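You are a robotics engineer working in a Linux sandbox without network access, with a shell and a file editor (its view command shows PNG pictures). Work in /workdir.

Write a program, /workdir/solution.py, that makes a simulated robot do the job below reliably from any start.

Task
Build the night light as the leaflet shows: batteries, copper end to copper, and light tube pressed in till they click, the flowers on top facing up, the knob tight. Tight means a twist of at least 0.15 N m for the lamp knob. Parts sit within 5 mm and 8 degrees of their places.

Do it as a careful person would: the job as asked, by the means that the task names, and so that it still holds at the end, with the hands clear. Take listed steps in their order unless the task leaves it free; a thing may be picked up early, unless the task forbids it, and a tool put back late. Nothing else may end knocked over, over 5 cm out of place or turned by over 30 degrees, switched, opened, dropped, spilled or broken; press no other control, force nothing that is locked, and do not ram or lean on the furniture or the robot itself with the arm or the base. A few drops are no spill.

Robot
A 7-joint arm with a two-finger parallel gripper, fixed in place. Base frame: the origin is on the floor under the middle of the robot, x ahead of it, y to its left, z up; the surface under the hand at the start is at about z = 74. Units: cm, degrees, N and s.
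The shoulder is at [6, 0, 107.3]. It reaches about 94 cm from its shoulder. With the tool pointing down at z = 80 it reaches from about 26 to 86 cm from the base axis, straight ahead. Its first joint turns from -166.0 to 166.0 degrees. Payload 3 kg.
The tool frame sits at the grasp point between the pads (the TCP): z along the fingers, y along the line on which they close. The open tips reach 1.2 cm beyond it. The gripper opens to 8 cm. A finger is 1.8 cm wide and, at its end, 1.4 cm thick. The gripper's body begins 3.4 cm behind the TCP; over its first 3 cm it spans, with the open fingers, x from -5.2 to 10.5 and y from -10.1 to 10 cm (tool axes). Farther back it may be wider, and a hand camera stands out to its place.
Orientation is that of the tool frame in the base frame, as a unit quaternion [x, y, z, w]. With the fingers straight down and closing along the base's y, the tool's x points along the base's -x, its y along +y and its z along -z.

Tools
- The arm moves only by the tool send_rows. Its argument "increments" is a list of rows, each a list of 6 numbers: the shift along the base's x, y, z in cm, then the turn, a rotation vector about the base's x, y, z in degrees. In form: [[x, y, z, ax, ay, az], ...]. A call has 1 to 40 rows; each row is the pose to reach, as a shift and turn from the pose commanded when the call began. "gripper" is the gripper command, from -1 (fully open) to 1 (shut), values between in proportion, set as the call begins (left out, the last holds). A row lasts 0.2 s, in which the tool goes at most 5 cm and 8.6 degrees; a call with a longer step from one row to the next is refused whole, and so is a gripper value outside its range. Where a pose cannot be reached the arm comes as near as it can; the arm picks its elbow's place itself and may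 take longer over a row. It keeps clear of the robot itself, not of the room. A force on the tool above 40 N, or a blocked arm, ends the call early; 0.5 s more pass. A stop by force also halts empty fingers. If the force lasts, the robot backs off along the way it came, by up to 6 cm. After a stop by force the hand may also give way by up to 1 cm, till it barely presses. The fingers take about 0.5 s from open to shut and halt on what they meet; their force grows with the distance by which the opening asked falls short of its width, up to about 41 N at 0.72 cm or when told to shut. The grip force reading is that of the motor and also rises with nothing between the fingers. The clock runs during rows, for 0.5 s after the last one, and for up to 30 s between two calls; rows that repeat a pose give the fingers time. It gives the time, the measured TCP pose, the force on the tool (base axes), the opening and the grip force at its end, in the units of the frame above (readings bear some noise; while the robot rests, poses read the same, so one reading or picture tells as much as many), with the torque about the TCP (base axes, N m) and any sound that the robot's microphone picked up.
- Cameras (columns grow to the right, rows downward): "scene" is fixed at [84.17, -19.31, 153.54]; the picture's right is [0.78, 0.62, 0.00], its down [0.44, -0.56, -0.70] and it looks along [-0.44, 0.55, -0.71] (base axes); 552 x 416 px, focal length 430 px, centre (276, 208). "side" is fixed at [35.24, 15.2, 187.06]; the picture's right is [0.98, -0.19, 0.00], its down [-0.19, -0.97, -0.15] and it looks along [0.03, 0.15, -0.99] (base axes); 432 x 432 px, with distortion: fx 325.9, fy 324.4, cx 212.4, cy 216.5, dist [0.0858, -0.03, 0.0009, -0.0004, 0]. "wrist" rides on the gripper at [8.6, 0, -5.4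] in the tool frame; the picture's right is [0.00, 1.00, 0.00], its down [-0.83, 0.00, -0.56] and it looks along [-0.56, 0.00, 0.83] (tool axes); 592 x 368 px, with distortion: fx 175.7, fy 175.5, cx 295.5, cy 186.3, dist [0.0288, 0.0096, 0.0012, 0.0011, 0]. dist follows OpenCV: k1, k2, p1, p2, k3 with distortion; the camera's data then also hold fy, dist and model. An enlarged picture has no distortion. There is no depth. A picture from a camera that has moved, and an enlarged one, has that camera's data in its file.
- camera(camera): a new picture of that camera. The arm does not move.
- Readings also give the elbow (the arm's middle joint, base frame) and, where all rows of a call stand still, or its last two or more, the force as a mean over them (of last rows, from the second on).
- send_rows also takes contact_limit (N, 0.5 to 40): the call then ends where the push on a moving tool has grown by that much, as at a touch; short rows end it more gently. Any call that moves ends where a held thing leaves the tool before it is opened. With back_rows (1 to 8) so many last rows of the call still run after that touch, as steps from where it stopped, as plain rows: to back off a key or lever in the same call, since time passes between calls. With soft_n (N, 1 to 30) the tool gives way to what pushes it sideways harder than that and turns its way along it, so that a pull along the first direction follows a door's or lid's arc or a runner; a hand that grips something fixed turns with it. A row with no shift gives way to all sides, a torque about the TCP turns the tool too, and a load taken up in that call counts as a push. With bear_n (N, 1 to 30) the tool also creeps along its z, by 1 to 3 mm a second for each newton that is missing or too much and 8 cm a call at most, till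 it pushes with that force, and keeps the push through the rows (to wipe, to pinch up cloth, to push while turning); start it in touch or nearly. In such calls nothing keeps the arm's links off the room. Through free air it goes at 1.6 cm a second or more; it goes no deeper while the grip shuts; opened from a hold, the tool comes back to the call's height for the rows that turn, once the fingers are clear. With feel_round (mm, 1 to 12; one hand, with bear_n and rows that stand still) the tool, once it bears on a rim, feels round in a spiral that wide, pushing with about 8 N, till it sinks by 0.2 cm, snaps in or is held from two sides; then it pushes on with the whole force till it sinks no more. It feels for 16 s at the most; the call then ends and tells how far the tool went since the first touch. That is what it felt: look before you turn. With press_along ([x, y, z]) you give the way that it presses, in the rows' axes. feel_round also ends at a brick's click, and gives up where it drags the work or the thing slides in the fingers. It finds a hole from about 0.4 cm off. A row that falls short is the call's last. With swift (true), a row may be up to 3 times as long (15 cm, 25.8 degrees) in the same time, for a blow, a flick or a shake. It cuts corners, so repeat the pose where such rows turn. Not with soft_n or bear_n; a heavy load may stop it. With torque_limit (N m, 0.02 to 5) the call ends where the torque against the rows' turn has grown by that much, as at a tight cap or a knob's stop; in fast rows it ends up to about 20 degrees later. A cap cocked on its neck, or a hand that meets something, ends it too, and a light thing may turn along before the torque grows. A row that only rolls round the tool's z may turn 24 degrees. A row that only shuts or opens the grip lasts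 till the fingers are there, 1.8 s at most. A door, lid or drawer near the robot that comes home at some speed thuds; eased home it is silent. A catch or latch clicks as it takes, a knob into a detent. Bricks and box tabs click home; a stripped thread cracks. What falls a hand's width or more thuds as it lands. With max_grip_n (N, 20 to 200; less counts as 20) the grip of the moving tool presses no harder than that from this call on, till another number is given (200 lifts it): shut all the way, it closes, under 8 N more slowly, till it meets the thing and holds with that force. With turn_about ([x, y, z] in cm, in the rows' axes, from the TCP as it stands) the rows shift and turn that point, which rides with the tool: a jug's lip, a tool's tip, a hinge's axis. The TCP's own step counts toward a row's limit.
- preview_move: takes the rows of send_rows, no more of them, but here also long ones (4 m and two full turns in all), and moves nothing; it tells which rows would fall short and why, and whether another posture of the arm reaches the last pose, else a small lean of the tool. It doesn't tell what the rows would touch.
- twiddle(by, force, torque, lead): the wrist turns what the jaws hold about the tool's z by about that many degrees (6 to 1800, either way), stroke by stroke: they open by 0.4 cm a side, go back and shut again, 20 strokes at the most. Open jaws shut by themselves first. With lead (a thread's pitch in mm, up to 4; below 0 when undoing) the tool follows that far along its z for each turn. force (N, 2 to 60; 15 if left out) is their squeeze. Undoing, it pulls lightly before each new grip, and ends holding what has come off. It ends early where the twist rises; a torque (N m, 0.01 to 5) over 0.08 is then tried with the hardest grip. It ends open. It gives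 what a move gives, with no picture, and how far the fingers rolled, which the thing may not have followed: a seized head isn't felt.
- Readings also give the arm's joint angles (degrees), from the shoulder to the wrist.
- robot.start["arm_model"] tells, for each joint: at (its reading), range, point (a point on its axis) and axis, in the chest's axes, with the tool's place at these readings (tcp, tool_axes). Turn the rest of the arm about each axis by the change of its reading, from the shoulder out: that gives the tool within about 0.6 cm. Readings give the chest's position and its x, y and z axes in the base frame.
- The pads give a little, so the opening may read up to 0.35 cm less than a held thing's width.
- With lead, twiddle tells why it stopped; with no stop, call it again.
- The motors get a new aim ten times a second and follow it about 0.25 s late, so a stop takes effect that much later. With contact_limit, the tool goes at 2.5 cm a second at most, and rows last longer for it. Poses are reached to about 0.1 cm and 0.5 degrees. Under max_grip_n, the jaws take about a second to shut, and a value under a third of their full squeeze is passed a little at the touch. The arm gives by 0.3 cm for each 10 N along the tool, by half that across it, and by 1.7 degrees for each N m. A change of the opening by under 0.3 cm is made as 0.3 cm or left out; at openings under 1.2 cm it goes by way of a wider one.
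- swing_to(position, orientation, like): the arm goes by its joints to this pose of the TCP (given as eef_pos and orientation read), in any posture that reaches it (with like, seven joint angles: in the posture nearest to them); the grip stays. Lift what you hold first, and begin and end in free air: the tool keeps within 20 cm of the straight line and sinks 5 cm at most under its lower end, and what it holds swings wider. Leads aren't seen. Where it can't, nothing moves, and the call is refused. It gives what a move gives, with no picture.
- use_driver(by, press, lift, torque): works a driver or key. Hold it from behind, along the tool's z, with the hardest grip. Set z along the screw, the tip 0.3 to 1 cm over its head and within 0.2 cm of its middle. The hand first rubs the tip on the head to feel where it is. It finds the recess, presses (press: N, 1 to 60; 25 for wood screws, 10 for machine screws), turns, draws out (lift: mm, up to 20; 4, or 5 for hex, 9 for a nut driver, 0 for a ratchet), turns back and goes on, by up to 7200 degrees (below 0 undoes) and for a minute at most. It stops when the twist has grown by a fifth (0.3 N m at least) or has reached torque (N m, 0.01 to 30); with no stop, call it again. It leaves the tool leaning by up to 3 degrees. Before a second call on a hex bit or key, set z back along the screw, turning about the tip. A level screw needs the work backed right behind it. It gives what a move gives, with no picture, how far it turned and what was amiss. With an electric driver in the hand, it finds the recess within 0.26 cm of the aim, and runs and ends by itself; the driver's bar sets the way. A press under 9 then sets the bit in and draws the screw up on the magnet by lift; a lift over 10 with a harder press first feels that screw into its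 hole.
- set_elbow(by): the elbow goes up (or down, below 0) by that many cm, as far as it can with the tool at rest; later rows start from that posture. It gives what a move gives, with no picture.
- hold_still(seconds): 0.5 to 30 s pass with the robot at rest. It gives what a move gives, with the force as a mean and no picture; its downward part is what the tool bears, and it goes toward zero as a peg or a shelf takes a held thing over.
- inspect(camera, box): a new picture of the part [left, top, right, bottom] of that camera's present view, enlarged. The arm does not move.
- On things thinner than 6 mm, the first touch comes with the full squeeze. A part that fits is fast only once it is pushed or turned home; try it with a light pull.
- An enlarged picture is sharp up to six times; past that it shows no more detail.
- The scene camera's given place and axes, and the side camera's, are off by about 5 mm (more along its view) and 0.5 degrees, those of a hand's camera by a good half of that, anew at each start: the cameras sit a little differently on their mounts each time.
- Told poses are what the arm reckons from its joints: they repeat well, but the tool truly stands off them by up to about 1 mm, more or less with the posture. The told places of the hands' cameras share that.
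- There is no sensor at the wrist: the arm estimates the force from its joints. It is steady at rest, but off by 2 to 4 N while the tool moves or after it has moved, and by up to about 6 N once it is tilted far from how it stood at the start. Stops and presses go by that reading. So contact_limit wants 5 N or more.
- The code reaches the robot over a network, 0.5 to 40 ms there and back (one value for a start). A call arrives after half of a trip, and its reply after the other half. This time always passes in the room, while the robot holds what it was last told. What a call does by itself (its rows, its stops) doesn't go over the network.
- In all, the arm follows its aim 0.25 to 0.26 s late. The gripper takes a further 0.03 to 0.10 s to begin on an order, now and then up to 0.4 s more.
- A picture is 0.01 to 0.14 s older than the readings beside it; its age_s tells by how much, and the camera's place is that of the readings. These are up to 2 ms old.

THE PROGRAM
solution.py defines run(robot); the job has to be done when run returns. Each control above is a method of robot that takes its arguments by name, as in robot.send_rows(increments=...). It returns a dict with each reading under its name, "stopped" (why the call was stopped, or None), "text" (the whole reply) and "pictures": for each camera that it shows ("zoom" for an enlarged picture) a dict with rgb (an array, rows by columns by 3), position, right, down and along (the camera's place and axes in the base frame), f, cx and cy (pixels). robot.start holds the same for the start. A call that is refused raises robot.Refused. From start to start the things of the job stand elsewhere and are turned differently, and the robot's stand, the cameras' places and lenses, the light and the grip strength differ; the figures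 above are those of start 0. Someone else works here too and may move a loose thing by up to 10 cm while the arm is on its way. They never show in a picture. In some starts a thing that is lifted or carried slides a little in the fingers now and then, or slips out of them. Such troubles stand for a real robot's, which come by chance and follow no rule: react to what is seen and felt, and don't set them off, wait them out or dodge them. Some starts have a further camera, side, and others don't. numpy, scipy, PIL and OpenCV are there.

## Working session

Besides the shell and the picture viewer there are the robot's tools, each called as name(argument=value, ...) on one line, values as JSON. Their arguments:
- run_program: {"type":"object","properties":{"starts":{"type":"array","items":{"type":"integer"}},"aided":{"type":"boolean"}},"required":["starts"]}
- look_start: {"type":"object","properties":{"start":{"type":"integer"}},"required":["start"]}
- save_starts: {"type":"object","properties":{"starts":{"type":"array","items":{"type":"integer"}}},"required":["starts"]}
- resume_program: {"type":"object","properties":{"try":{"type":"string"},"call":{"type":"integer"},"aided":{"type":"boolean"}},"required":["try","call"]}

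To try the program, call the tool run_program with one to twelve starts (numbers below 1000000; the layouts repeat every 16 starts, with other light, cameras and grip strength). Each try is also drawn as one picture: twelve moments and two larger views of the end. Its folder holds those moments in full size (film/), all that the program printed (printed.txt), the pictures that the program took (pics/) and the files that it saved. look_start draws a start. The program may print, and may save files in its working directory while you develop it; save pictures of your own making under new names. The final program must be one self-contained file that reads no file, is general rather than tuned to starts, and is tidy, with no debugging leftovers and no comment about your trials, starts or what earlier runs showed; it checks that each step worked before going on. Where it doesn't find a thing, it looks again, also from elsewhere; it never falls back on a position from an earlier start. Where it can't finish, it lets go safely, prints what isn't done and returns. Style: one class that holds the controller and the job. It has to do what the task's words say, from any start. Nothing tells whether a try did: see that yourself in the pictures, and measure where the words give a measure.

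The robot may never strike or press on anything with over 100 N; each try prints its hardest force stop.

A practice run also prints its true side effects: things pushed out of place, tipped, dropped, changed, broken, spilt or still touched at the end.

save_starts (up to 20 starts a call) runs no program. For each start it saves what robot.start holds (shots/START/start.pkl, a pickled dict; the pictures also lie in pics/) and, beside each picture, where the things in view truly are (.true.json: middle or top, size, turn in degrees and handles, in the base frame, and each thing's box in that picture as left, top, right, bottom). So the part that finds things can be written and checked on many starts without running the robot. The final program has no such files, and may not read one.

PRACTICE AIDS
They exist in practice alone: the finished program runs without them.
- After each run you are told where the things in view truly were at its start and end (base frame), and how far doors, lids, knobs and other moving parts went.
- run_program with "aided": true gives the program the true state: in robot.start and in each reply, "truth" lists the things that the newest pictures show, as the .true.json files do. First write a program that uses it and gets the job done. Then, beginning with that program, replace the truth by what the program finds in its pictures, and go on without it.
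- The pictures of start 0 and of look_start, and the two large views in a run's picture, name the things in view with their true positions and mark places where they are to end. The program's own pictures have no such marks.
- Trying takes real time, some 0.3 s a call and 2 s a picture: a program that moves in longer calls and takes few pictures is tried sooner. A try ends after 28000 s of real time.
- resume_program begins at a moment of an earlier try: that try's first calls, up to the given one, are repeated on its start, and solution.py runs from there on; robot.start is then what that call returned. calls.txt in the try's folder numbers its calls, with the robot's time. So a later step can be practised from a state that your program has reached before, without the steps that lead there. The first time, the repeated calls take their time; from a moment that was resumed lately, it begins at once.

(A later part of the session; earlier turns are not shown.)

run_program(starts=[48,49,50,51,52,53,54,55,56,59,60,61], aided=true)

```text
start 48: the program ran to its end; ended at 1021 s after 598 calls; force stops 0; side effects: none; picture: runs/032_start48/film.png
truly, at the start (base frame, cm): lamp foot middle [46.0, 50.6, 76.7], turned -118.0 degrees; battery cover middle [27.0, 64.3, 76.7], turned 143.0 degrees; red ring middle [55.2, 15.3, 75.7], turned 160.0 degrees; mirror disc middle [64.7, 10.0, 81.2], turned -44.0 degrees; orange ring middle [59.4, 42.2, 74.9], turned 59.0 degrees; mirror disc middle [68.6, 14.1, 81.2], turned -44.0 degrees; yellow ring middle [60.2, 7.7, 75.4], turned 100.0 degrees; mirror disc middle [72.5, 18.1, 81.2], turned -44.0 degrees; green ring middle [62.7, 31.6, 75.7], turned 0.0 degrees; mirror disc middle [76.4,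 22.1, 81.2], turned -44.0 degrees; blue ring middle [57.6, 20.6, 75.7], turned 24.0 degrees; violet flower disc middle [80.3, 26.2, 81.2], turned -44.0 degrees; fibre washer middle [10.5, 64.2, 75.9], turned -49.0 degrees; lamp battery middle [3.9, 63.1, 75.5], turned -20.0 degrees; lamp battery middle [7.4, 69.3, 75.5], turned -89.0 degrees; light tube middle [18.6, 57.3, 81.3], turned -49.0 degrees
truly, at the end (base frame, cm): lamp foot middle [46.0, 50.7, 76.7], turned -118.0 degrees; battery cover middle [46.1, 50.7, 77.5], turned 124.0 degrees; red ring middle [46.1, 50.7, 80.7], turned -176.0 degrees; mirror disc middle [46.0, 50.7, 81.7], turned 28.0 degrees; orange ring middle [46.0, 50.7, 82.6], turned -102.0 degrees; mirror disc middle [46.1, 50.7, 83.6], turned 24.0 degrees; yellow ring middle [46.1, 50.7, 84.5], turned -144.0 degrees; mirror disc middle [46.1, 50.6, 85.5], turned 24.0 degrees; green ring middle [46.1, 50.6, 86.5], turned 37.0 degrees; mirror disc middle [46.1, 50.6, 87.4], turned 13.0 degrees; blue ring middle [46.1, 50.6, 88.4], turned 60.0 degrees; violet flower disc middle [46.1, 50.6, 89.3], turned 107.0 degrees; fibre washer middle [46.1, 50.6, 89.5], turned -16.0 degrees; lamp battery middle [44.5, 47.8, 76.6], turned -119.0 degrees; lamp battery middle [47.6, 53.6, 76.6], turned 62.0 degrees; light tube middle [46.0, 50.7, 84.6], turned -67.0 degrees
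drops,first battery,washer,orange ring,yellow ring
moves,orange ring,cover,lamp,second battery
first battery: it slipped out of the fingers
orange ring: it slipped out of the fingers
yellow ring: it slipped out of the fingers
washer: it slipped out of the fingers
The night light is built.
calls 598 time 1020.6

start 49: the program ran to its end; ended at 1174 s after 667 calls; force stops 0; side effects: none; picture: runs/032_start49/film.png
truly, at the start (base frame, cm): lamp foot middle [54.9, 55.3, 76.7], turned -71.0 degrees; battery cover middle [8.1, 77.9, 76.7], turned 46.0 degrees; red ring middle [62.4, 35.0, 75.4], turned 120.0 degrees; mirror disc middle [69.0, 12.8, 81.2], turned -41.0 degrees; orange ring middle [69.2, 53.1, 74.9], turned -43.0 degrees; mirror disc middle [72.6, 17.0, 81.2], turned -41.0 degrees; yellow ring middle [65.4, 23.3, 75.7], turned 92.0 degrees; mirror disc middle [76.3, 21.3, 81.2], turned -41.0 degrees; green ring middle [70.7, 30.8, 75.7], turned 116.0 degrees; mirror disc middle [79.9, 25.5, 81.2], turned -41.0 degrees; blue ring middle [66.8, 38.5, 75.7], turned 75.0 degrees; violet flower disc middle [83.5, 29.8, 81.2], turned -41.0 degrees; fibre washer middle [17.6, 71.7, 75.9], turned -41.0 degrees; lamp battery middle [34.4, 72.6, 75.5], turned -56.0 degrees; lamp battery middle [25.0, 74.5, 75.5], turned -20.0 degrees; light tube middle [26.5, 65.9, 81.3], turned -41.0 degrees
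truly, at the end (base frame, cm): lamp foot middle [55.0, 55.4, 76.7], turned -71.0 degrees; battery cover middle [55.0, 55.4, 77.5], turned -45.0 degrees; red ring middle [55.0, 55.3, 80.7], turned 29.0 degrees; mirror disc middle [55.0, 55.4, 81.7], turned 18.0 degrees; orange ring middle [55.0, 55.4, 82.6], turned 10.0 degrees; mirror disc middle [55.0, 55.3, 83.6], turned 15.0 degrees; yellow ring middle [55.0, 55.4, 84.5], turned 81.0 degrees; mirror disc middle [55.0, 55.4, 85.5], turned 11.0 degrees; green ring middle [55.0, 55.4, 86.5], turned 154.0 degrees; mirror disc middle [55.0, 55.3, 87.4], turned 14.0 degrees; blue ring middle [54.9, 55.3, 88.4], turned 97.0 degrees; violet flower disc middle [54.9, 55.3, 89.3], turned 87.0 degrees; fibre washer middle [55.0, 55.3, 89.5], turned -60.0 degrees; lamp battery middle [56.1, 52.2, 76.6], turned -71.0 degrees; lamp battery middle [53.9, 58.5, 76.6], turned -71.0 degrees; light tube middle [55.0, 55.4, 84.6], turned -61.0 degrees
drops,first battery,orange ring,yellow ring
moves,first battery,red ring,lamp,tube
first battery: there is no way to take it
first battery: it slipped out of the fingers
orange ring: it slipped out of the fingers
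orange ring: the fingers did not close on it as they should
yellow ring: it slipped out of the fingers
The night light is built.
calls 667 time 1173.9

start 50: the program ran to its end; ended at 146 s after 86 calls; force stops 0; side effects: none; picture: runs/032_start50/film.png
truly, at the start (base frame, cm): lamp foot middle [43.3, 59.1, 76.7], turned 43.0 degrees; battery cover middle [19.0, 82.6, 76.7], turned 156.0 degrees; red ring middle [61.7, 37.1, 75.7], turned 8.0 degrees; mirror disc middle [62.2, 13.2, 81.2], turned -45.0 degrees; orange ring middle [65.9, 45.0, 75.4], turned -83.0 degrees; mirror disc middle [66.1, 17.2, 81.2], turned -45.0 degrees; yellow ring middle [45.9, 23.0, 75.4], turned 153.0 degrees; mirror disc middle [70.0, 21.1, 81.2], turned -45.0 degrees; green ring middle [53.2, 19.0, 75.7], turned -95.0 degrees; mirror disc middle [74.0, 25.1, 81.2], turned -45.0 degrees; blue ring middle [64.3, 30.8, 75.7], turned 50.0 degrees; violet flower disc middle [77.9, 29.1, 81.2], turned -45.0 degrees; fibre washer middle [17.0, 66.6, 75.9], turned -47.0 degrees; lamp battery middle [26.1, 73.7, 75.5], turned 161.0 degrees; lamp battery middle [31.2, 68.9, 75.5], turned 121.0 degrees; light tube middle [25.3, 60.0, 81.3], turned -47.0 degrees
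truly, at the end (base frame, cm): lamp foot middle [43.3, 59.1, 76.7], turned 43.0 degrees; battery cover middle [19.0, 82.6, 76.7], turned 156.0 degrees; red ring middle [61.7, 37.1, 75.7], turned 8.0 degrees; mirror disc middle [62.2, 13.2, 81.2], turned -45.0 degrees; orange ring middle [65.9, 45.0, 75.4], turned -83.0 degrees; mirror disc middle [66.1, 17.2, 81.2], turned -45.0 degrees; yellow ring middle [45.9, 23.0, 75.4], turned 153.0 degrees; mirror disc middle [70.0, 21.1, 81.2], turned -45.0 degrees; green ring middle [53.2, 19.0, 75.7], turned -95.0 degrees; mirror disc middle [74.0, 25.1, 81.2], turned -45.0 degrees; blue ring middle [64.3, 30.8, 75.7], turned 50.0 degrees; violet flower disc middle [77.9, 29.1, 81.2], turned -45.0 degrees; fibre washer middle [17.0, 66.6, 75.9], turned -47.0 degrees; lamp battery middle [29.1, 71.2, 75.5], turned 161.0 degrees; lamp battery middle [31.2, 68.9, 75.5], turned 121.0 degrees; light tube middle [25.3, 60.0, 81.3], turned -47.0 degrees
drops,first battery,tube,washer,knob,orange ring,green ring
moves,orange ring,blue ring,lamp,None
first battery: it slipped out of the fingers
first battery: there is no way to take it
first battery: there is no way to take it
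first battery: there is no way to take it
first battery: there is no way to take it
first battery: there is no way to take it
first battery: there is no way to take it
Not done: first battery, second battery, cover, tube, red ring, mirror disc 1, orange ring, mirror disc 2, yellow ring, mirror disc 3, green ring, mirror disc 4, blue ring, flower disc, washer, knob.
calls 86 time 146.1

start 51: the program ran to its end; ended at 919 s after 557 calls; force stops 0; side effects: none; picture: runs/032_start51/film.png
truly, at the start (base frame, cm): lamp foot middle [49.2, 37.4, 76.7], turned 54.0 degrees; battery cover middle [13.3, 73.6, 76.7], turned 29.0 degrees; red ring middle [50.2, 7.3, 75.7], turned -168.0 degrees; mirror disc middle [57.5, 0.9, 81.2], turned -45.0 degrees; orange ring middle [76.4, 25.9, 74.9], turned -54.0 degrees; mirror disc middle [61.5, 4.8, 81.2], turned -45.0 degrees; yellow ring middle [42.8, 11.3, 75.7], turned 105.0 degrees; mirror disc middle [65.5, 8.7, 81.2], turned -45.0 degrees; green ring middle [51.9, 18.7, 75.7], turned 99.0 degrees; mirror disc middle [69.4, 12.7, 81.2], turned -45.0 degrees; blue ring middle [56.3, -3.2, 75.7], turned 43.0 degrees; violet flower disc middle [73.4, 16.6, 81.2], turned -45.0 degrees; fibre washer middle [12.0, 60.7, 75.9], turned -46.0 degrees; lamp battery middle [12.4, 44.0, 75.5], turned 119.0 degrees; lamp battery middle [25.5, 56.3, 75.5], turned 91.0 degrees; light tube middle [20.3, 54.2, 81.3], turned -46.0 degrees
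truly, at the end (base frame, cm): lamp foot middle [49.1, 37.4, 76.7], turned 54.0 degrees; battery cover middle [49.1, 37.4, 77.5], turned -6.0 degrees; red ring middle [49.1, 37.4, 80.7], turned -141.0 degrees; mirror disc middle [49.2, 37.5, 81.6], turned 7.0 degrees; orange ring middle [49.2, 37.5, 82.6], turned 140.0 degrees; mirror disc middle [49.2, 37.4, 83.5], turned 7.0 degrees; mirror disc middle [49.2, 37.4, 85.4], turned 6.0 degrees; green ring middle [49.1, 37.4, 86.4], turned 105.0 degrees; mirror disc middle [49.2, 37.4, 87.3], turned 6.0 degrees; blue ring middle [49.2, 37.4, 88.3], turned 99.0 degrees; violet flower disc middle [49.2, 37.5, 89.3], turned 102.0 degrees; fibre washer middle [14.0, 58.8, 74.9], turned -54.0 degrees; lamp battery middle [51.1, 40.1, 76.6], turned 54.0 degrees; lamp battery middle [47.2, 34.8, 76.7], turned 55.0 degrees; light tube middle [49.1, 37.4, 84.6], turned -72.0 degrees; lamp knob middle [1.3, 56.9, 75.8], turned 108.0 degrees
drops,first battery,washer,knob,yellow ring,blue ring
moves,blue ring,cover,lamp,washer
first battery: it slipped out of the fingers
yellow ring: it slipped out of the fingers
blue ring: it slipped out of the fingers
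washer: it slipped out of the fingers
washer: there is no way to take it
washer: there is no way to take it
washer: there is no way to take it
washer: there is no way to take it
washer: there is no way to take it
washer: there is no way to take it
Not done: washer, knob.
calls 556 time 919.2

start 52: the program ran to its end; ended at 721 s after 614 calls; force stops 0; side effects: lamp tube on the floor; picture: runs/032_start52/film.png
truly, at the start (base frame, cm): lamp foot middle [60.6, 40.6, 76.7], turned -108.0 degrees; battery cover middle [31.5, 68.5, 76.7], turned -55.0 degrees; red ring middle [67.2, 18.7, 75.7], turned 133.0 degrees; mirror disc middle [67.7, 5.8, 81.2], turned -45.0 degrees; orange ring middle [78.5, 35.7, 75.4], turned -115.0 degrees; mirror disc middle [71.6, 9.8, 81.2], turned -45.0 degrees; yellow ring middle [63.1, 15.2, 75.7], turned -20.0 degrees; mirror disc middle [75.6, 13.7, 81.2], turned -45.0 degrees; green ring middle [69.5, 23.3, 75.7], turned -125.0 degrees; mirror disc middle [79.6, 17.7, 81.2], turned -45.0 degrees; blue ring middle [57.5, 8.9, 75.4], turned -32.0 degrees; violet flower disc middle [83.5, 21.6, 81.2], turned -45.0 degrees; fibre washer middle [25.2, 59.3, 75.9], turned -39.0 degrees; lamp battery middle [19.9, 70.0, 75.5], turned 158.0 degrees; lamp battery middle [21.5, 48.7, 75.5], turned 147.0 degrees; light tube middle [34.3, 53.9, 81.3], turned -39.0 degrees
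truly, at the end (base frame, cm): lamp foot middle [60.6, 40.6, 76.7], turned -108.0 degrees; battery cover middle [60.7, 40.6, 77.5], turned -83.0 degrees; red ring middle [67.2, 18.7, 75.7], turned 133.0 degrees; mirror disc middle [67.7, 5.8, 81.2], turned -45.0 degrees; orange ring middle [78.5, 35.7, 75.4], turned -115.0 degrees; mirror disc middle [71.6, 9.8, 81.2], turned -45.0 degrees; yellow ring middle [63.1, 15.2, 75.7], turned -20.0 degrees; mirror disc middle [75.6, 13.7, 81.2], turned -45.0 degrees; green ring middle [69.5, 23.3, 75.7], turned -125.0 degrees; mirror disc middle [79.6, 17.7, 81.2], turned -45.0 degrees; blue ring middle [57.5, 8.9, 75.4], turned -32.0 degrees; violet flower disc middle [83.5, 21.6, 81.2], turned -45.0 degrees; fibre washer middle [25.2, 59.3, 75.9], turned -39.0 degrees; lamp battery middle [59.7, 37.5, 76.7], turned -107.0 degrees; lamp battery middle [61.6, 43.7, 76.6], turned -108.0 degrees; light tube middle [34.8, 9.7, 1.0], turned -80.0 degrees
drops,tube,washer,green ring,orange ring
moves,red ring,knob,lamp,second battery
tube: it slipped out of the fingers
tube: it is not to be seen
tube: it is not to be seen
tube: it is not to be seen
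tube: it is not to be seen
tube: it is not to be seen
tube: it is not to be seen
Not done: tube, red ring, mirror disc 1, orange ring, mirror disc 2, yellow ring, mirror disc 3, green ring, mirror disc 4, blue ring, flower disc, washer, knob.
calls 614 time 720.9

start 53: the program ran to its end; ended at 1058 s after 619 calls; force stops 0; side effects: none; picture: runs/032_start53/film.png
truly, at the start (base frame, cm): lamp foot middle [48.2, 46.4, 76.7], turned -1.0 degrees; battery cover middle [21.8, 82.3, 76.7], turned 86.0 degrees; red ring middle [56.0, 23.2, 75.7], turned 103.0 degrees; mirror disc middle [66.1, 7.8, 81.2], turned -40.0 degrees; orange ring middle [73.1, 34.4, 75.7], turned -40.0 degrees; mirror disc middle [69.7, 12.0, 81.2], turned -40.0 degrees; yellow ring middle [65.3, 32.8, 75.7], turned 101.0 degrees; mirror disc middle [73.4, 16.3, 81.2], turned -40.0 degrees; green ring middle [63.9, 22.0, 75.7], turned -139.0 degrees; mirror disc middle [77.0, 20.6, 81.2], turned -40.0 degrees; blue ring middle [58.2, 9.4, 75.7], turned 80.0 degrees; violet flower disc middle [80.6, 24.8, 81.2], turned -40.0 degrees; fibre washer middle [16.5, 65.5, 75.9], turned -48.0 degrees; lamp battery middle [12.8, 63.5, 75.5], turned 35.0 degrees; lamp battery middle [7.5, 69.2, 75.5], turned 102.0 degrees; light tube middle [24.6, 58.6, 81.3], turned -48.0 degrees
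truly, at the end (base frame, cm): lamp foot middle [48.2, 46.3, 76.7], turned -1.0 degrees; battery cover middle [48.1, 46.3, 77.5], turned 54.0 degrees; red ring middle [48.2, 46.3, 80.7], turned 146.0 degrees; mirror disc middle [48.2, 46.3, 81.7], turned 6.0 degrees; orange ring middle [48.2, 46.3, 82.6], turned -140.0 degrees; mirror disc middle [48.2, 46.4, 83.6], turned 7.0 degrees; yellow ring middle [48.2, 46.3, 84.5], turned -92.0 degrees; mirror disc middle [48.2, 46.3, 85.5], turned 12.0 degrees; green ring middle [48.2, 46.3, 86.5], turned -156.0 degrees; mirror disc middle [48.1, 46.4, 87.4], turned 12.0 degrees; blue ring middle [48.1, 46.3, 88.4], turned 128.0 degrees; violet flower disc middle [48.2, 46.4, 89.3], turned 108.0 degrees; fibre washer middle [48.2, 46.4, 89.5], turned -20.0 degrees; lamp battery middle [44.9, 46.4, 76.7], turned 0.0 degrees; lamp battery middle [51.5, 46.3, 76.6], turned -1.0 degrees; light tube middle [48.2, 46.3, 84.6], turned -117.0 degrees
drops,tube,washer,yellow ring,green ring
moves,orange ring,cover,lamp,mirror disc 3
tube: it slipped out of the fingers
yellow ring: it slipped out of the fingers
green ring: it slipped out of the fingers
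washer: it slipped out of the fingers
washer: the fingers did not close on it as they should
The night light is built.
calls 619 time 1058.0

start 54: the program ran to its end; ended at 764 s after 607 calls; force stops 0; side effects: lamp tube on the floor; picture: runs/032_start54/film.png
truly, at the start (base frame, cm): lamp foot middle [48.6, 49.3, 76.7], turned 124.0 degrees; battery cover middle [17.0, 74.6, 76.7], turned -100.0 degrees; red ring middle [47.7, 26.6, 75.7], turned 125.0 degrees; mirror disc middle [58.4, 10.5, 81.2], turned -41.0 degrees; orange ring middle [67.2, 37.4, 75.7], turned 70.0 degrees; mirror disc middle [62.1, 14.7, 81.2], turned -41.0 degrees; yellow ring middle [53.1, 10.8, 75.7], turned -27.0 degrees; mirror disc middle [65.8, 19.0, 81.2], turned -41.0 degrees; green ring middle [60.5, 28.3, 75.7], turned -114.0 degrees; mirror disc middle [69.4, 23.2, 81.2], turned -41.0 degrees; blue ring middle [55.8, 22.0, 75.7], turned -173.0 degrees; violet flower disc middle [73.1, 27.4, 81.2], turned -41.0 degrees; fibre washer middle [13.6, 62.4, 75.9], turned -43.0 degrees; lamp battery middle [7.0, 62.3, 75.5], turned -132.0 degrees; lamp battery middle [17.9, 54.8, 75.5], turned -125.0 degrees; light tube middle [22.4, 56.4, 81.3], turned -43.0 degrees
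truly, at the end (base frame, cm): lamp foot middle [48.6, 49.3, 76.7], turned 125.0 degrees; battery cover middle [48.6, 49.3, 77.5], turned -136.0 degrees; red ring middle [47.7, 26.6, 75.7], turned 125.0 degrees; mirror disc middle [58.4, 10.5, 81.2], turned -41.0 degrees; orange ring middle [67.2, 37.4, 75.7], turned 70.0 degrees; mirror disc middle [62.1, 14.7, 81.2], turned -41.0 degrees; yellow ring middle [53.1, 10.8, 75.7], turned -27.0 degrees; mirror disc middle [65.8, 19.0, 81.2], turned -41.0 degrees; green ring middle [60.5, 28.3, 75.7], turned -114.0 degrees; mirror disc middle [69.4, 23.2, 81.2], turned -41.0 degrees; blue ring middle [55.8, 22.0, 75.7], turned -173.0 degrees; violet flower disc middle [73.1, 27.4, 81.2], turned -41.0 degrees; fibre washer middle [13.6, 62.4, 75.9], turned -43.0 degrees; lamp battery middle [50.5, 46.6, 76.6], turned 124.0 degrees; lamp battery middle [46.7, 52.0, 76.7], turned 124.0 degrees; light tube middle [30.3, 1.5, 1.0], turned 104.0 degrees
drops,tube,knob,blue ring,yellow ring
moves,cover,blue ring,lamp,first battery
tube: it slipped out of the fingers
tube: it is not to be seen
tube: it is not to be seen
tube: it is not to be seen
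tube: it is not to be seen
tube: it is not to be seen
tube: it is not to be seen
Not done: tube, red ring, mirror disc 1, orange ring, mirror disc 2, yellow ring, mirror disc 3, green ring, mirror disc 4, blue ring, flower disc, washer, knob.
calls 607 time 764.1

start 55: the program ran to its end; ended at 1183 s after 842 calls; force stops 0; side effects: none; picture: runs/032_start55/film.png
truly, at the start (base frame, cm): lamp foot middle [50.1, 39.7, 76.7], turned -98.0 degrees; battery cover middle [27.8, 73.7, 76.5], turned -41.0 degrees; red ring middle [70.1, -8.3, 75.7], turned -7.0 degrees; mirror disc middle [67.7, -1.3, 81.2], turned -45.0 degrees; orange ring middle [76.8, 33.1, 74.9], turned -48.0 degrees; mirror disc middle [71.6, 2.7, 81.2], turned -45.0 degrees; yellow ring middle [62.6, 8.5, 75.7], turned 19.0 degrees; mirror disc middle [75.6, 6.7, 81.2], turned -45.0 degrees; green ring middle [71.1, 17.5, 75.7], turned 20.0 degrees; mirror disc middle [79.6, 10.6, 81.2], turned -45.0 degrees; blue ring middle [53.1, 10.0, 75.7], turned -172.0 degrees; violet flower disc middle [83.5, 14.6, 81.2], turned -45.0 degrees; fibre washer middle [22.3, 53.3, 75.9], turned -48.0 degrees; lamp battery middle [19.8, 62.4, 75.5], turned 58.0 degrees; lamp battery middle [43.9, 47.4, 74.7], turned 129.0 degrees; light tube middle [30.5, 46.5, 81.3], turned -48.0 degrees
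truly, at the end (base frame, cm): lamp foot middle [50.1, 39.7, 76.7], turned -98.0 degrees; battery cover middle [50.1, 39.7, 77.5], turned -69.0 degrees; red ring middle [50.1, 39.7, 80.7], turned -29.0 degrees; mirror disc middle [50.1, 39.7, 81.6], turned 9.0 degrees; orange ring middle [50.1, 39.7, 82.6], turned -24.0 degrees; mirror disc middle [50.1, 39.7, 83.5], turned 13.0 degrees; yellow ring middle [50.2, 39.7, 84.5], turned 71.0 degrees; mirror disc middle [50.1, 39.7, 85.5], turned 13.0 degrees; green ring middle [50.2, 39.7, 86.4], turned 48.0 degrees; mirror disc middle [79.5, 11.1, 81.2], turned -45.0 degrees; blue ring middle [53.1, 10.0, 75.7], turned -173.0 degrees; violet flower disc middle [83.5, 14.6, 81.2], turned -45.0 degrees; fibre washer middle [22.3, 53.3, 75.9], turned -48.0 degrees; lamp battery middle [49.7, 36.5, 76.6], turned -98.0 degrees; lamp battery middle [50.6, 43.0, 76.6], turned -98.0 degrees; light tube middle [50.1, 39.7, 84.6], turned -116.0 degrees
drops,tube,washer,blue ring,red ring
moves,knob,green ring,lamp,mirror disc 4
tube: it slipped out of the fingers
tube: it is not to be seen
red ring: it slipped out of the fingers
mirror disc 4: the lamp's foot is not to be seen
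mirror disc 4: the lamp's foot is not to be seen
mirror disc 4: the lamp's foot is not to be seen
mirror disc 4: the lamp's foot is not to be seen
mirror disc 4: the lamp's foot is not to be seen
mirror disc 4: the lamp's foot is not to be seen
mirror disc 4: the lamp's foot is not to be seen
Not done: mirror disc 4, blue ring, flower disc, washer, knob.
calls 841 time 1183.4

start 56: the program ran to its end; ended at 853 s after 438 calls; force stops 0; side effects: none; picture: runs/032_start56/film.png
truly, at the start (base frame, cm): lamp foot middle [39.6, 50.5, 76.7], turned -83.0 degrees; battery cover middle [16.6, 84.6, 76.7], turned -169.0 degrees; red ring middle [41.2, 18.8, 75.7], turned -59.0 degrees; mirror disc middle [53.3, 9.9, 81.2], turned -50.0 degrees; orange ring middle [77.8, 44.8, 74.9], turned 64.0 degrees; mirror disc middle [57.6, 13.5, 81.2], turned -50.0 degrees; yellow ring middle [44.8, 14.7, 75.7], turned -140.0 degrees; mirror disc middle [61.8, 17.1, 81.2], turned -50.0 degrees; green ring middle [53.0, 22.8, 75.7], turned 151.0 degrees; mirror disc middle [66.1, 20.8, 81.2], turned -50.0 degrees; blue ring middle [45.8, 21.2, 75.7], turned -17.0 degrees; violet flower disc middle [70.4, 24.4, 81.2], turned -50.0 degrees; fibre washer middle [14.5, 66.6, 75.9], turned -47.0 degrees; lamp battery middle [27.2, 64.3, 75.5], turned 153.0 degrees; lamp battery middle [9.2, 74.1, 75.5], turned 19.0 degrees; light tube middle [22.8, 60.0, 81.3], turned -47.0 degrees
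truly, at the end (base frame, cm): lamp foot middle [39.6, 50.5, 76.7], turned -83.0 degrees; battery cover middle [39.7, 50.5, 77.5], turned 166.0 degrees; mirror disc middle [39.6, 50.5, 81.7], turned 17.0 degrees; orange ring middle [77.8, 44.8, 74.9], turned 64.0 degrees; mirror disc middle [57.6, 13.5, 81.2], turned -50.0 degrees; yellow ring middle [44.8, 14.7, 75.7], turned -140.0 degrees; mirror disc middle [61.8, 17.1, 81.2], turned -50.0 degrees; green ring middle [53.0, 22.8, 75.7], turned 151.0 degrees; mirror disc middle [66.1, 20.8, 81.2], turned -50.0 degrees; blue ring middle [45.8, 21.2, 75.7], turned -17.0 degrees; violet flower disc middle [70.4, 24.4, 81.2], turned -50.0 degrees; fibre washer middle [14.5, 66.6, 75.9], turned -47.0 degrees; lamp battery middle [40.1, 47.3, 76.6], turned -82.0 degrees; lamp battery middle [39.2, 53.8, 76.6], turned -82.0 degrees; light tube middle [39.6, 50.5, 84.6], turned -17.0 degrees; lamp knob middle [16.7, 49.8, 75.8], turned -119.0 degrees
drops,tube,washer,red ring,orange ring
moves,blue ring,cover,lamp,green ring
tube: it slipped out of the fingers
red ring: it slipped out of the fingers
orange ring: there is no way to take it
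orange ring: something is in the way of the fingers
orange ring: there is no way to take it
orange ring: there is no way to take it
orange ring: there is no way to take it
orange ring: there is no way to take it
orange ring: there is no way to take it
Not done: orange ring, mirror disc 2, yellow ring, mirror disc 3, green ring, mirror disc 4, blue ring, flower disc, washer, knob.
calls 437 time 853.3

start 59: the program ran to its end; ended at 1088 s after 613 calls; force stops 0; side effects: none; picture: runs/032_start59/film.png
truly, at the start (base frame, cm): lamp foot middle [48.8, 42.1, 76.7], turned 141.0 degrees; battery cover middle [10.8, 79.9, 76.7], turned 35.0 degrees; red ring middle [54.8, 24.4, 75.7], turned -152.0 degrees; mirror disc middle [56.7, 10.7, 81.2], turned -45.0 degrees; orange ring middle [82.4, 44.0, 74.9], turned 4.0 degrees; mirror disc middle [60.6, 14.7, 81.2], turned -45.0 degrees; yellow ring middle [43.8, 22.3, 75.7], turned 179.0 degrees; mirror disc middle [64.6, 18.7, 81.2], turned -45.0 degrees; green ring middle [57.2, 29.3, 75.7], turned 163.0 degrees; mirror disc middle [68.5, 22.7, 81.2], turned -45.0 degrees; blue ring middle [49.7, 18.1, 75.7], turned 48.0 degrees; violet flower disc middle [72.5, 26.7, 81.2], turned -45.0 degrees; fibre washer middle [13.7, 64.7, 75.9], turned -38.0 degrees; lamp battery middle [15.8, 50.1, 75.5], turned -116.0 degrees; lamp battery middle [30.2, 63.3, 75.5], turned 106.0 degrees; light tube middle [22.9, 59.4, 81.3], turned -38.0 degrees
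truly, at the end (base frame, cm): lamp foot middle [48.8, 42.1, 76.7], turned 141.0 degrees; battery cover middle [48.8, 42.1, 77.5], turned -14.0 degrees; red ring middle [48.7, 42.1, 80.7], turned -65.0 degrees; mirror disc middle [48.8, 42.2, 81.7], turned 10.0 degrees; orange ring middle [48.8, 42.1, 82.6], turned -20.0 degrees; mirror disc middle [48.8, 42.1, 83.6], turned 7.0 degrees; yellow ring middle [48.8, 42.1, 84.5], turned -159.0 degrees; mirror disc middle [48.8, 42.1, 85.5], turned 13.0 degrees; green ring middle [48.8, 42.1, 86.5], turned 76.0 degrees; mirror disc middle [48.8, 42.1, 87.4], turned 10.0 degrees; blue ring middle [48.8, 42.1, 88.4], turned 103.0 degrees; violet flower disc middle [48.8, 42.1, 89.3], turned 103.0 degrees; fibre washer middle [48.8, 42.1, 89.5], turned -68.0 degrees; lamp battery middle [51.4, 40.0, 76.6], turned 140.0 degrees; lamp battery middle [46.3, 44.2, 76.6], turned 141.0 degrees; light tube middle [48.8, 42.1, 84.6], turned -67.0 degrees
drops,first battery,knob,green ring,orange ring
moves,knob,cover,lamp,mirror disc 2
first battery: it slipped out of the fingers
orange ring: it slipped out of the fingers
green ring: it slipped out of the fingers
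knob: it slipped out of the fingers
The night light is built.
calls 613 time 1088.4

start 60: the program ran to its end; ended at 1082 s after 759 calls; force stops 0; side effects: none; picture: runs/032_start60/film.png
truly, at the start (base frame, cm): lamp foot middle [43.7, 59.1, 76.7], turned 97.0 degrees; battery cover middle [26.3, 79.0, 76.7], turned 137.0 degrees; red ring middle [65.4, 11.7, 75.7], turned -128.0 degrees; mirror disc middle [66.0, 15.9, 81.2], turned -52.0 degrees; orange ring middle [65.0, 49.3, 74.9], turned 45.0 degrees; mirror disc middle [70.4, 19.3, 81.2], turned -52.0 degrees; yellow ring middle [53.7, 25.2, 75.7], turned 157.0 degrees; mirror disc middle [74.8, 22.8, 81.2], turned -52.0 degrees; green ring middle [65.8, 29.4, 75.7], turned 14.0 degrees; mirror disc middle [79.2, 26.3, 81.2], turned -52.0 degrees; blue ring middle [57.2, 32.4, 75.7], turned 82.0 degrees; violet flower disc middle [83.6, 29.8, 81.2], turned -52.0 degrees; fibre washer middle [17.0, 73.1, 75.9], turned -44.0 degrees; lamp battery middle [13.5, 62.3, 75.5], turned 0.0 degrees; lamp battery middle [4.2, 75.2, 75.5], turned -109.0 degrees; light tube middle [25.6, 66.9, 81.3], turned -44.0 degrees
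truly, at the end (base frame, cm): lamp foot middle [43.7, 59.1, 76.7], turned 97.0 degrees; battery cover middle [43.7, 59.1, 77.5], turned 133.0 degrees; red ring middle [43.7, 59.2, 80.7], turned -46.0 degrees; mirror disc middle [43.7, 59.1, 81.6], turned 23.0 degrees; orange ring middle [43.7, 59.1, 82.6], turned 68.0 degrees; mirror disc middle [43.7, 59.1, 83.5], turned 29.0 degrees; yellow ring middle [43.7, 59.1, 84.5], turned -178.0 degrees; mirror disc middle [43.7, 59.1, 85.5], turned 28.0 degrees; green ring middle [43.7, 59.1, 86.4], turned 80.0 degrees; mirror disc middle [78.9, 26.1, 81.2], turned -51.0 degrees; blue ring middle [57.1, 32.4, 75.7], turned 82.0 degrees; violet flower disc middle [83.5, 29.7, 81.2], turned -52.0 degrees; fibre washer middle [17.0, 73.1, 75.9], turned -44.0 degrees; lamp battery middle [44.1, 55.8, 76.6], turned 98.0 degrees; lamp battery middle [43.3, 62.4, 76.6], turned 97.0 degrees; light tube middle [43.7, 59.1, 84.6], turned -58.0 degrees
drops,second battery,washer,red ring,orange ring
moves,red ring,cover,lamp,mirror disc 4
second battery: it slipped out of the fingers
red ring: it slipped out of the fingers
orange ring: it slipped out of the fingers
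mirror disc 4: the lamp's foot is not to be seen
mirror disc 4: the lamp's foot is not to be seen
mirror disc 4: the lamp's foot is not to be seen
mirror disc 4: the lamp's foot is not to be seen
mirror disc 4: the lamp's foot is not to be seen
mirror disc 4: the lamp's foot is not to be seen
mirror disc 4: the lamp's foot is not to be seen
Not done: mirror disc 4, blue ring, flower disc, washer, knob.
calls 759 time 1081.6

start 61: the program ran to its end; ended at 223 s after 57 calls; force stops 0; side effects: none; picture: runs/032_start61/film.png
truly, at the start (base frame, cm): lamp foot middle [55.9, 51.5, 76.7], turned -147.0 degrees; battery cover middle [20.6, 81.1, 76.7], turned 63.0 degrees; red ring middle [64.4, 5.6, 75.4], turned 81.0 degrees; mirror disc middle [65.6, 11.6, 81.2], turned -47.0 degrees; orange ring middle [71.7, 41.5, 75.7], turned 136.0 degrees; mirror disc middle [69.7, 15.4, 81.2], turned -47.0 degrees; yellow ring middle [62.7, 29.6, 75.7], turned -50.0 degrees; mirror disc middle [73.8, 19.2, 81.2], turned -47.0 degrees; green ring middle [57.9, 19.3, 75.7], turned -149.0 degrees; mirror disc middle [77.9, 23.1, 81.2], turned -47.0 degrees; blue ring middle [59.4, 12.6, 75.7], turned -160.0 degrees; violet flower disc middle [82.0, 26.9, 81.2], turned -47.0 degrees; fibre washer middle [20.5, 66.6, 75.9], turned -52.0 degrees; lamp battery middle [24.9, 63.3, 75.5], turned 44.0 degrees; lamp battery middle [11.4, 70.0, 75.5], turned 60.0 degrees; light tube middle [28.2, 59.3, 81.3], turned -52.0 degrees
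truly, at the end (base frame, cm): lamp foot middle [55.9, 51.5, 76.7], turned -147.0 degrees; battery cover middle [20.6, 81.1, 76.7], turned 63.0 degrees; red ring middle [64.4, 5.6, 75.4], turned 81.0 degrees; mirror disc middle [65.6, 11.6, 81.2], turned -47.0 degrees; orange ring middle [71.7, 41.5, 75.7], turned 136.0 degrees; mirror disc middle [69.7, 15.4, 81.2], turned -47.0 degrees; yellow ring middle [62.7, 29.6, 75.7], turned -50.0 degrees; mirror disc middle [73.8, 19.2, 81.2], turned -47.0 degrees; green ring middle [57.9, 19.3, 75.7], turned -149.0 degrees; mirror disc middle [77.9, 23.1, 81.2], turned -47.0 degrees; blue ring middle [59.4, 12.6, 75.7], turned -160.0 degrees; violet flower disc middle [82.0, 26.9, 81.2], turned -47.0 degrees; fibre washer middle [20.5, 66.6, 75.9], turned -52.0 degrees; lamp battery middle [24.9, 63.3, 75.5], turned 44.0 degrees; lamp battery middle [11.4, 70.0, 75.5], turned 60.0 degrees; light tube middle [28.2, 59.3, 81.3], turned -52.0 degrees
drops,washer,knob,green ring,blue ring
moves,second battery,cover,lamp,mirror disc 2
first battery: there is no clear way for the arm
first battery: there is no clear way for the arm
first battery: there is no clear way for the arm
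first battery: there is no clear way for the arm
first battery: there is no clear way for the arm
first battery: there is no clear way for the arm
first battery: there is no clear way for the arm
Not done: first battery, second battery, cover, tube, red ring, mirror disc 1, orange ring, mirror disc 2, yellow ring, mirror disc 3, green ring, mirror disc 4, blue ring, flower disc, washer, knob.
calls 57 time 222.8
```

```bash
cd /workdir; cat synth1.txt | tail -30; pgrep -af synth; wc -l src/*.py
```

```text
50  37s
51 first battery: room 1.37 cost 7.2 aside 52s
52  6s
53  20s
54  14s
55 first battery: room 2.46 cost 5.4 aside 32s
56 second battery: room 0.44 cost 8.4 aside 19s
57  9s
58  23s
59  8s
60  12s
61 first battery: room 0.27 cost 5.5  | yellow ring(room made): room 0.93 cost 8.2  44s
62 orange ring: room 0.22 cost 10.3  21s
63  9s
64  16s
65  10s
66  20s
67  31s
68  12s
69  19s
70  47s
71 second battery: room 0.91 cost 10.5 aside 79s
72  62s
73  22s
74 second battery: room 1.26 cost 5.9 aside 24s
75  11s
76 first battery: FAIL 27s
77  22s
78 orange ring: room 0.22 cost 10.3  45s
79  45s
  106 src/a_head.py
  147 src/b_parts.py
  223 src/c_vision.py
  137 src/d_find.py
   64 src/e_arm.py
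  151 src/f_plan.py
  833 src/g_job.py
 1661 total
```

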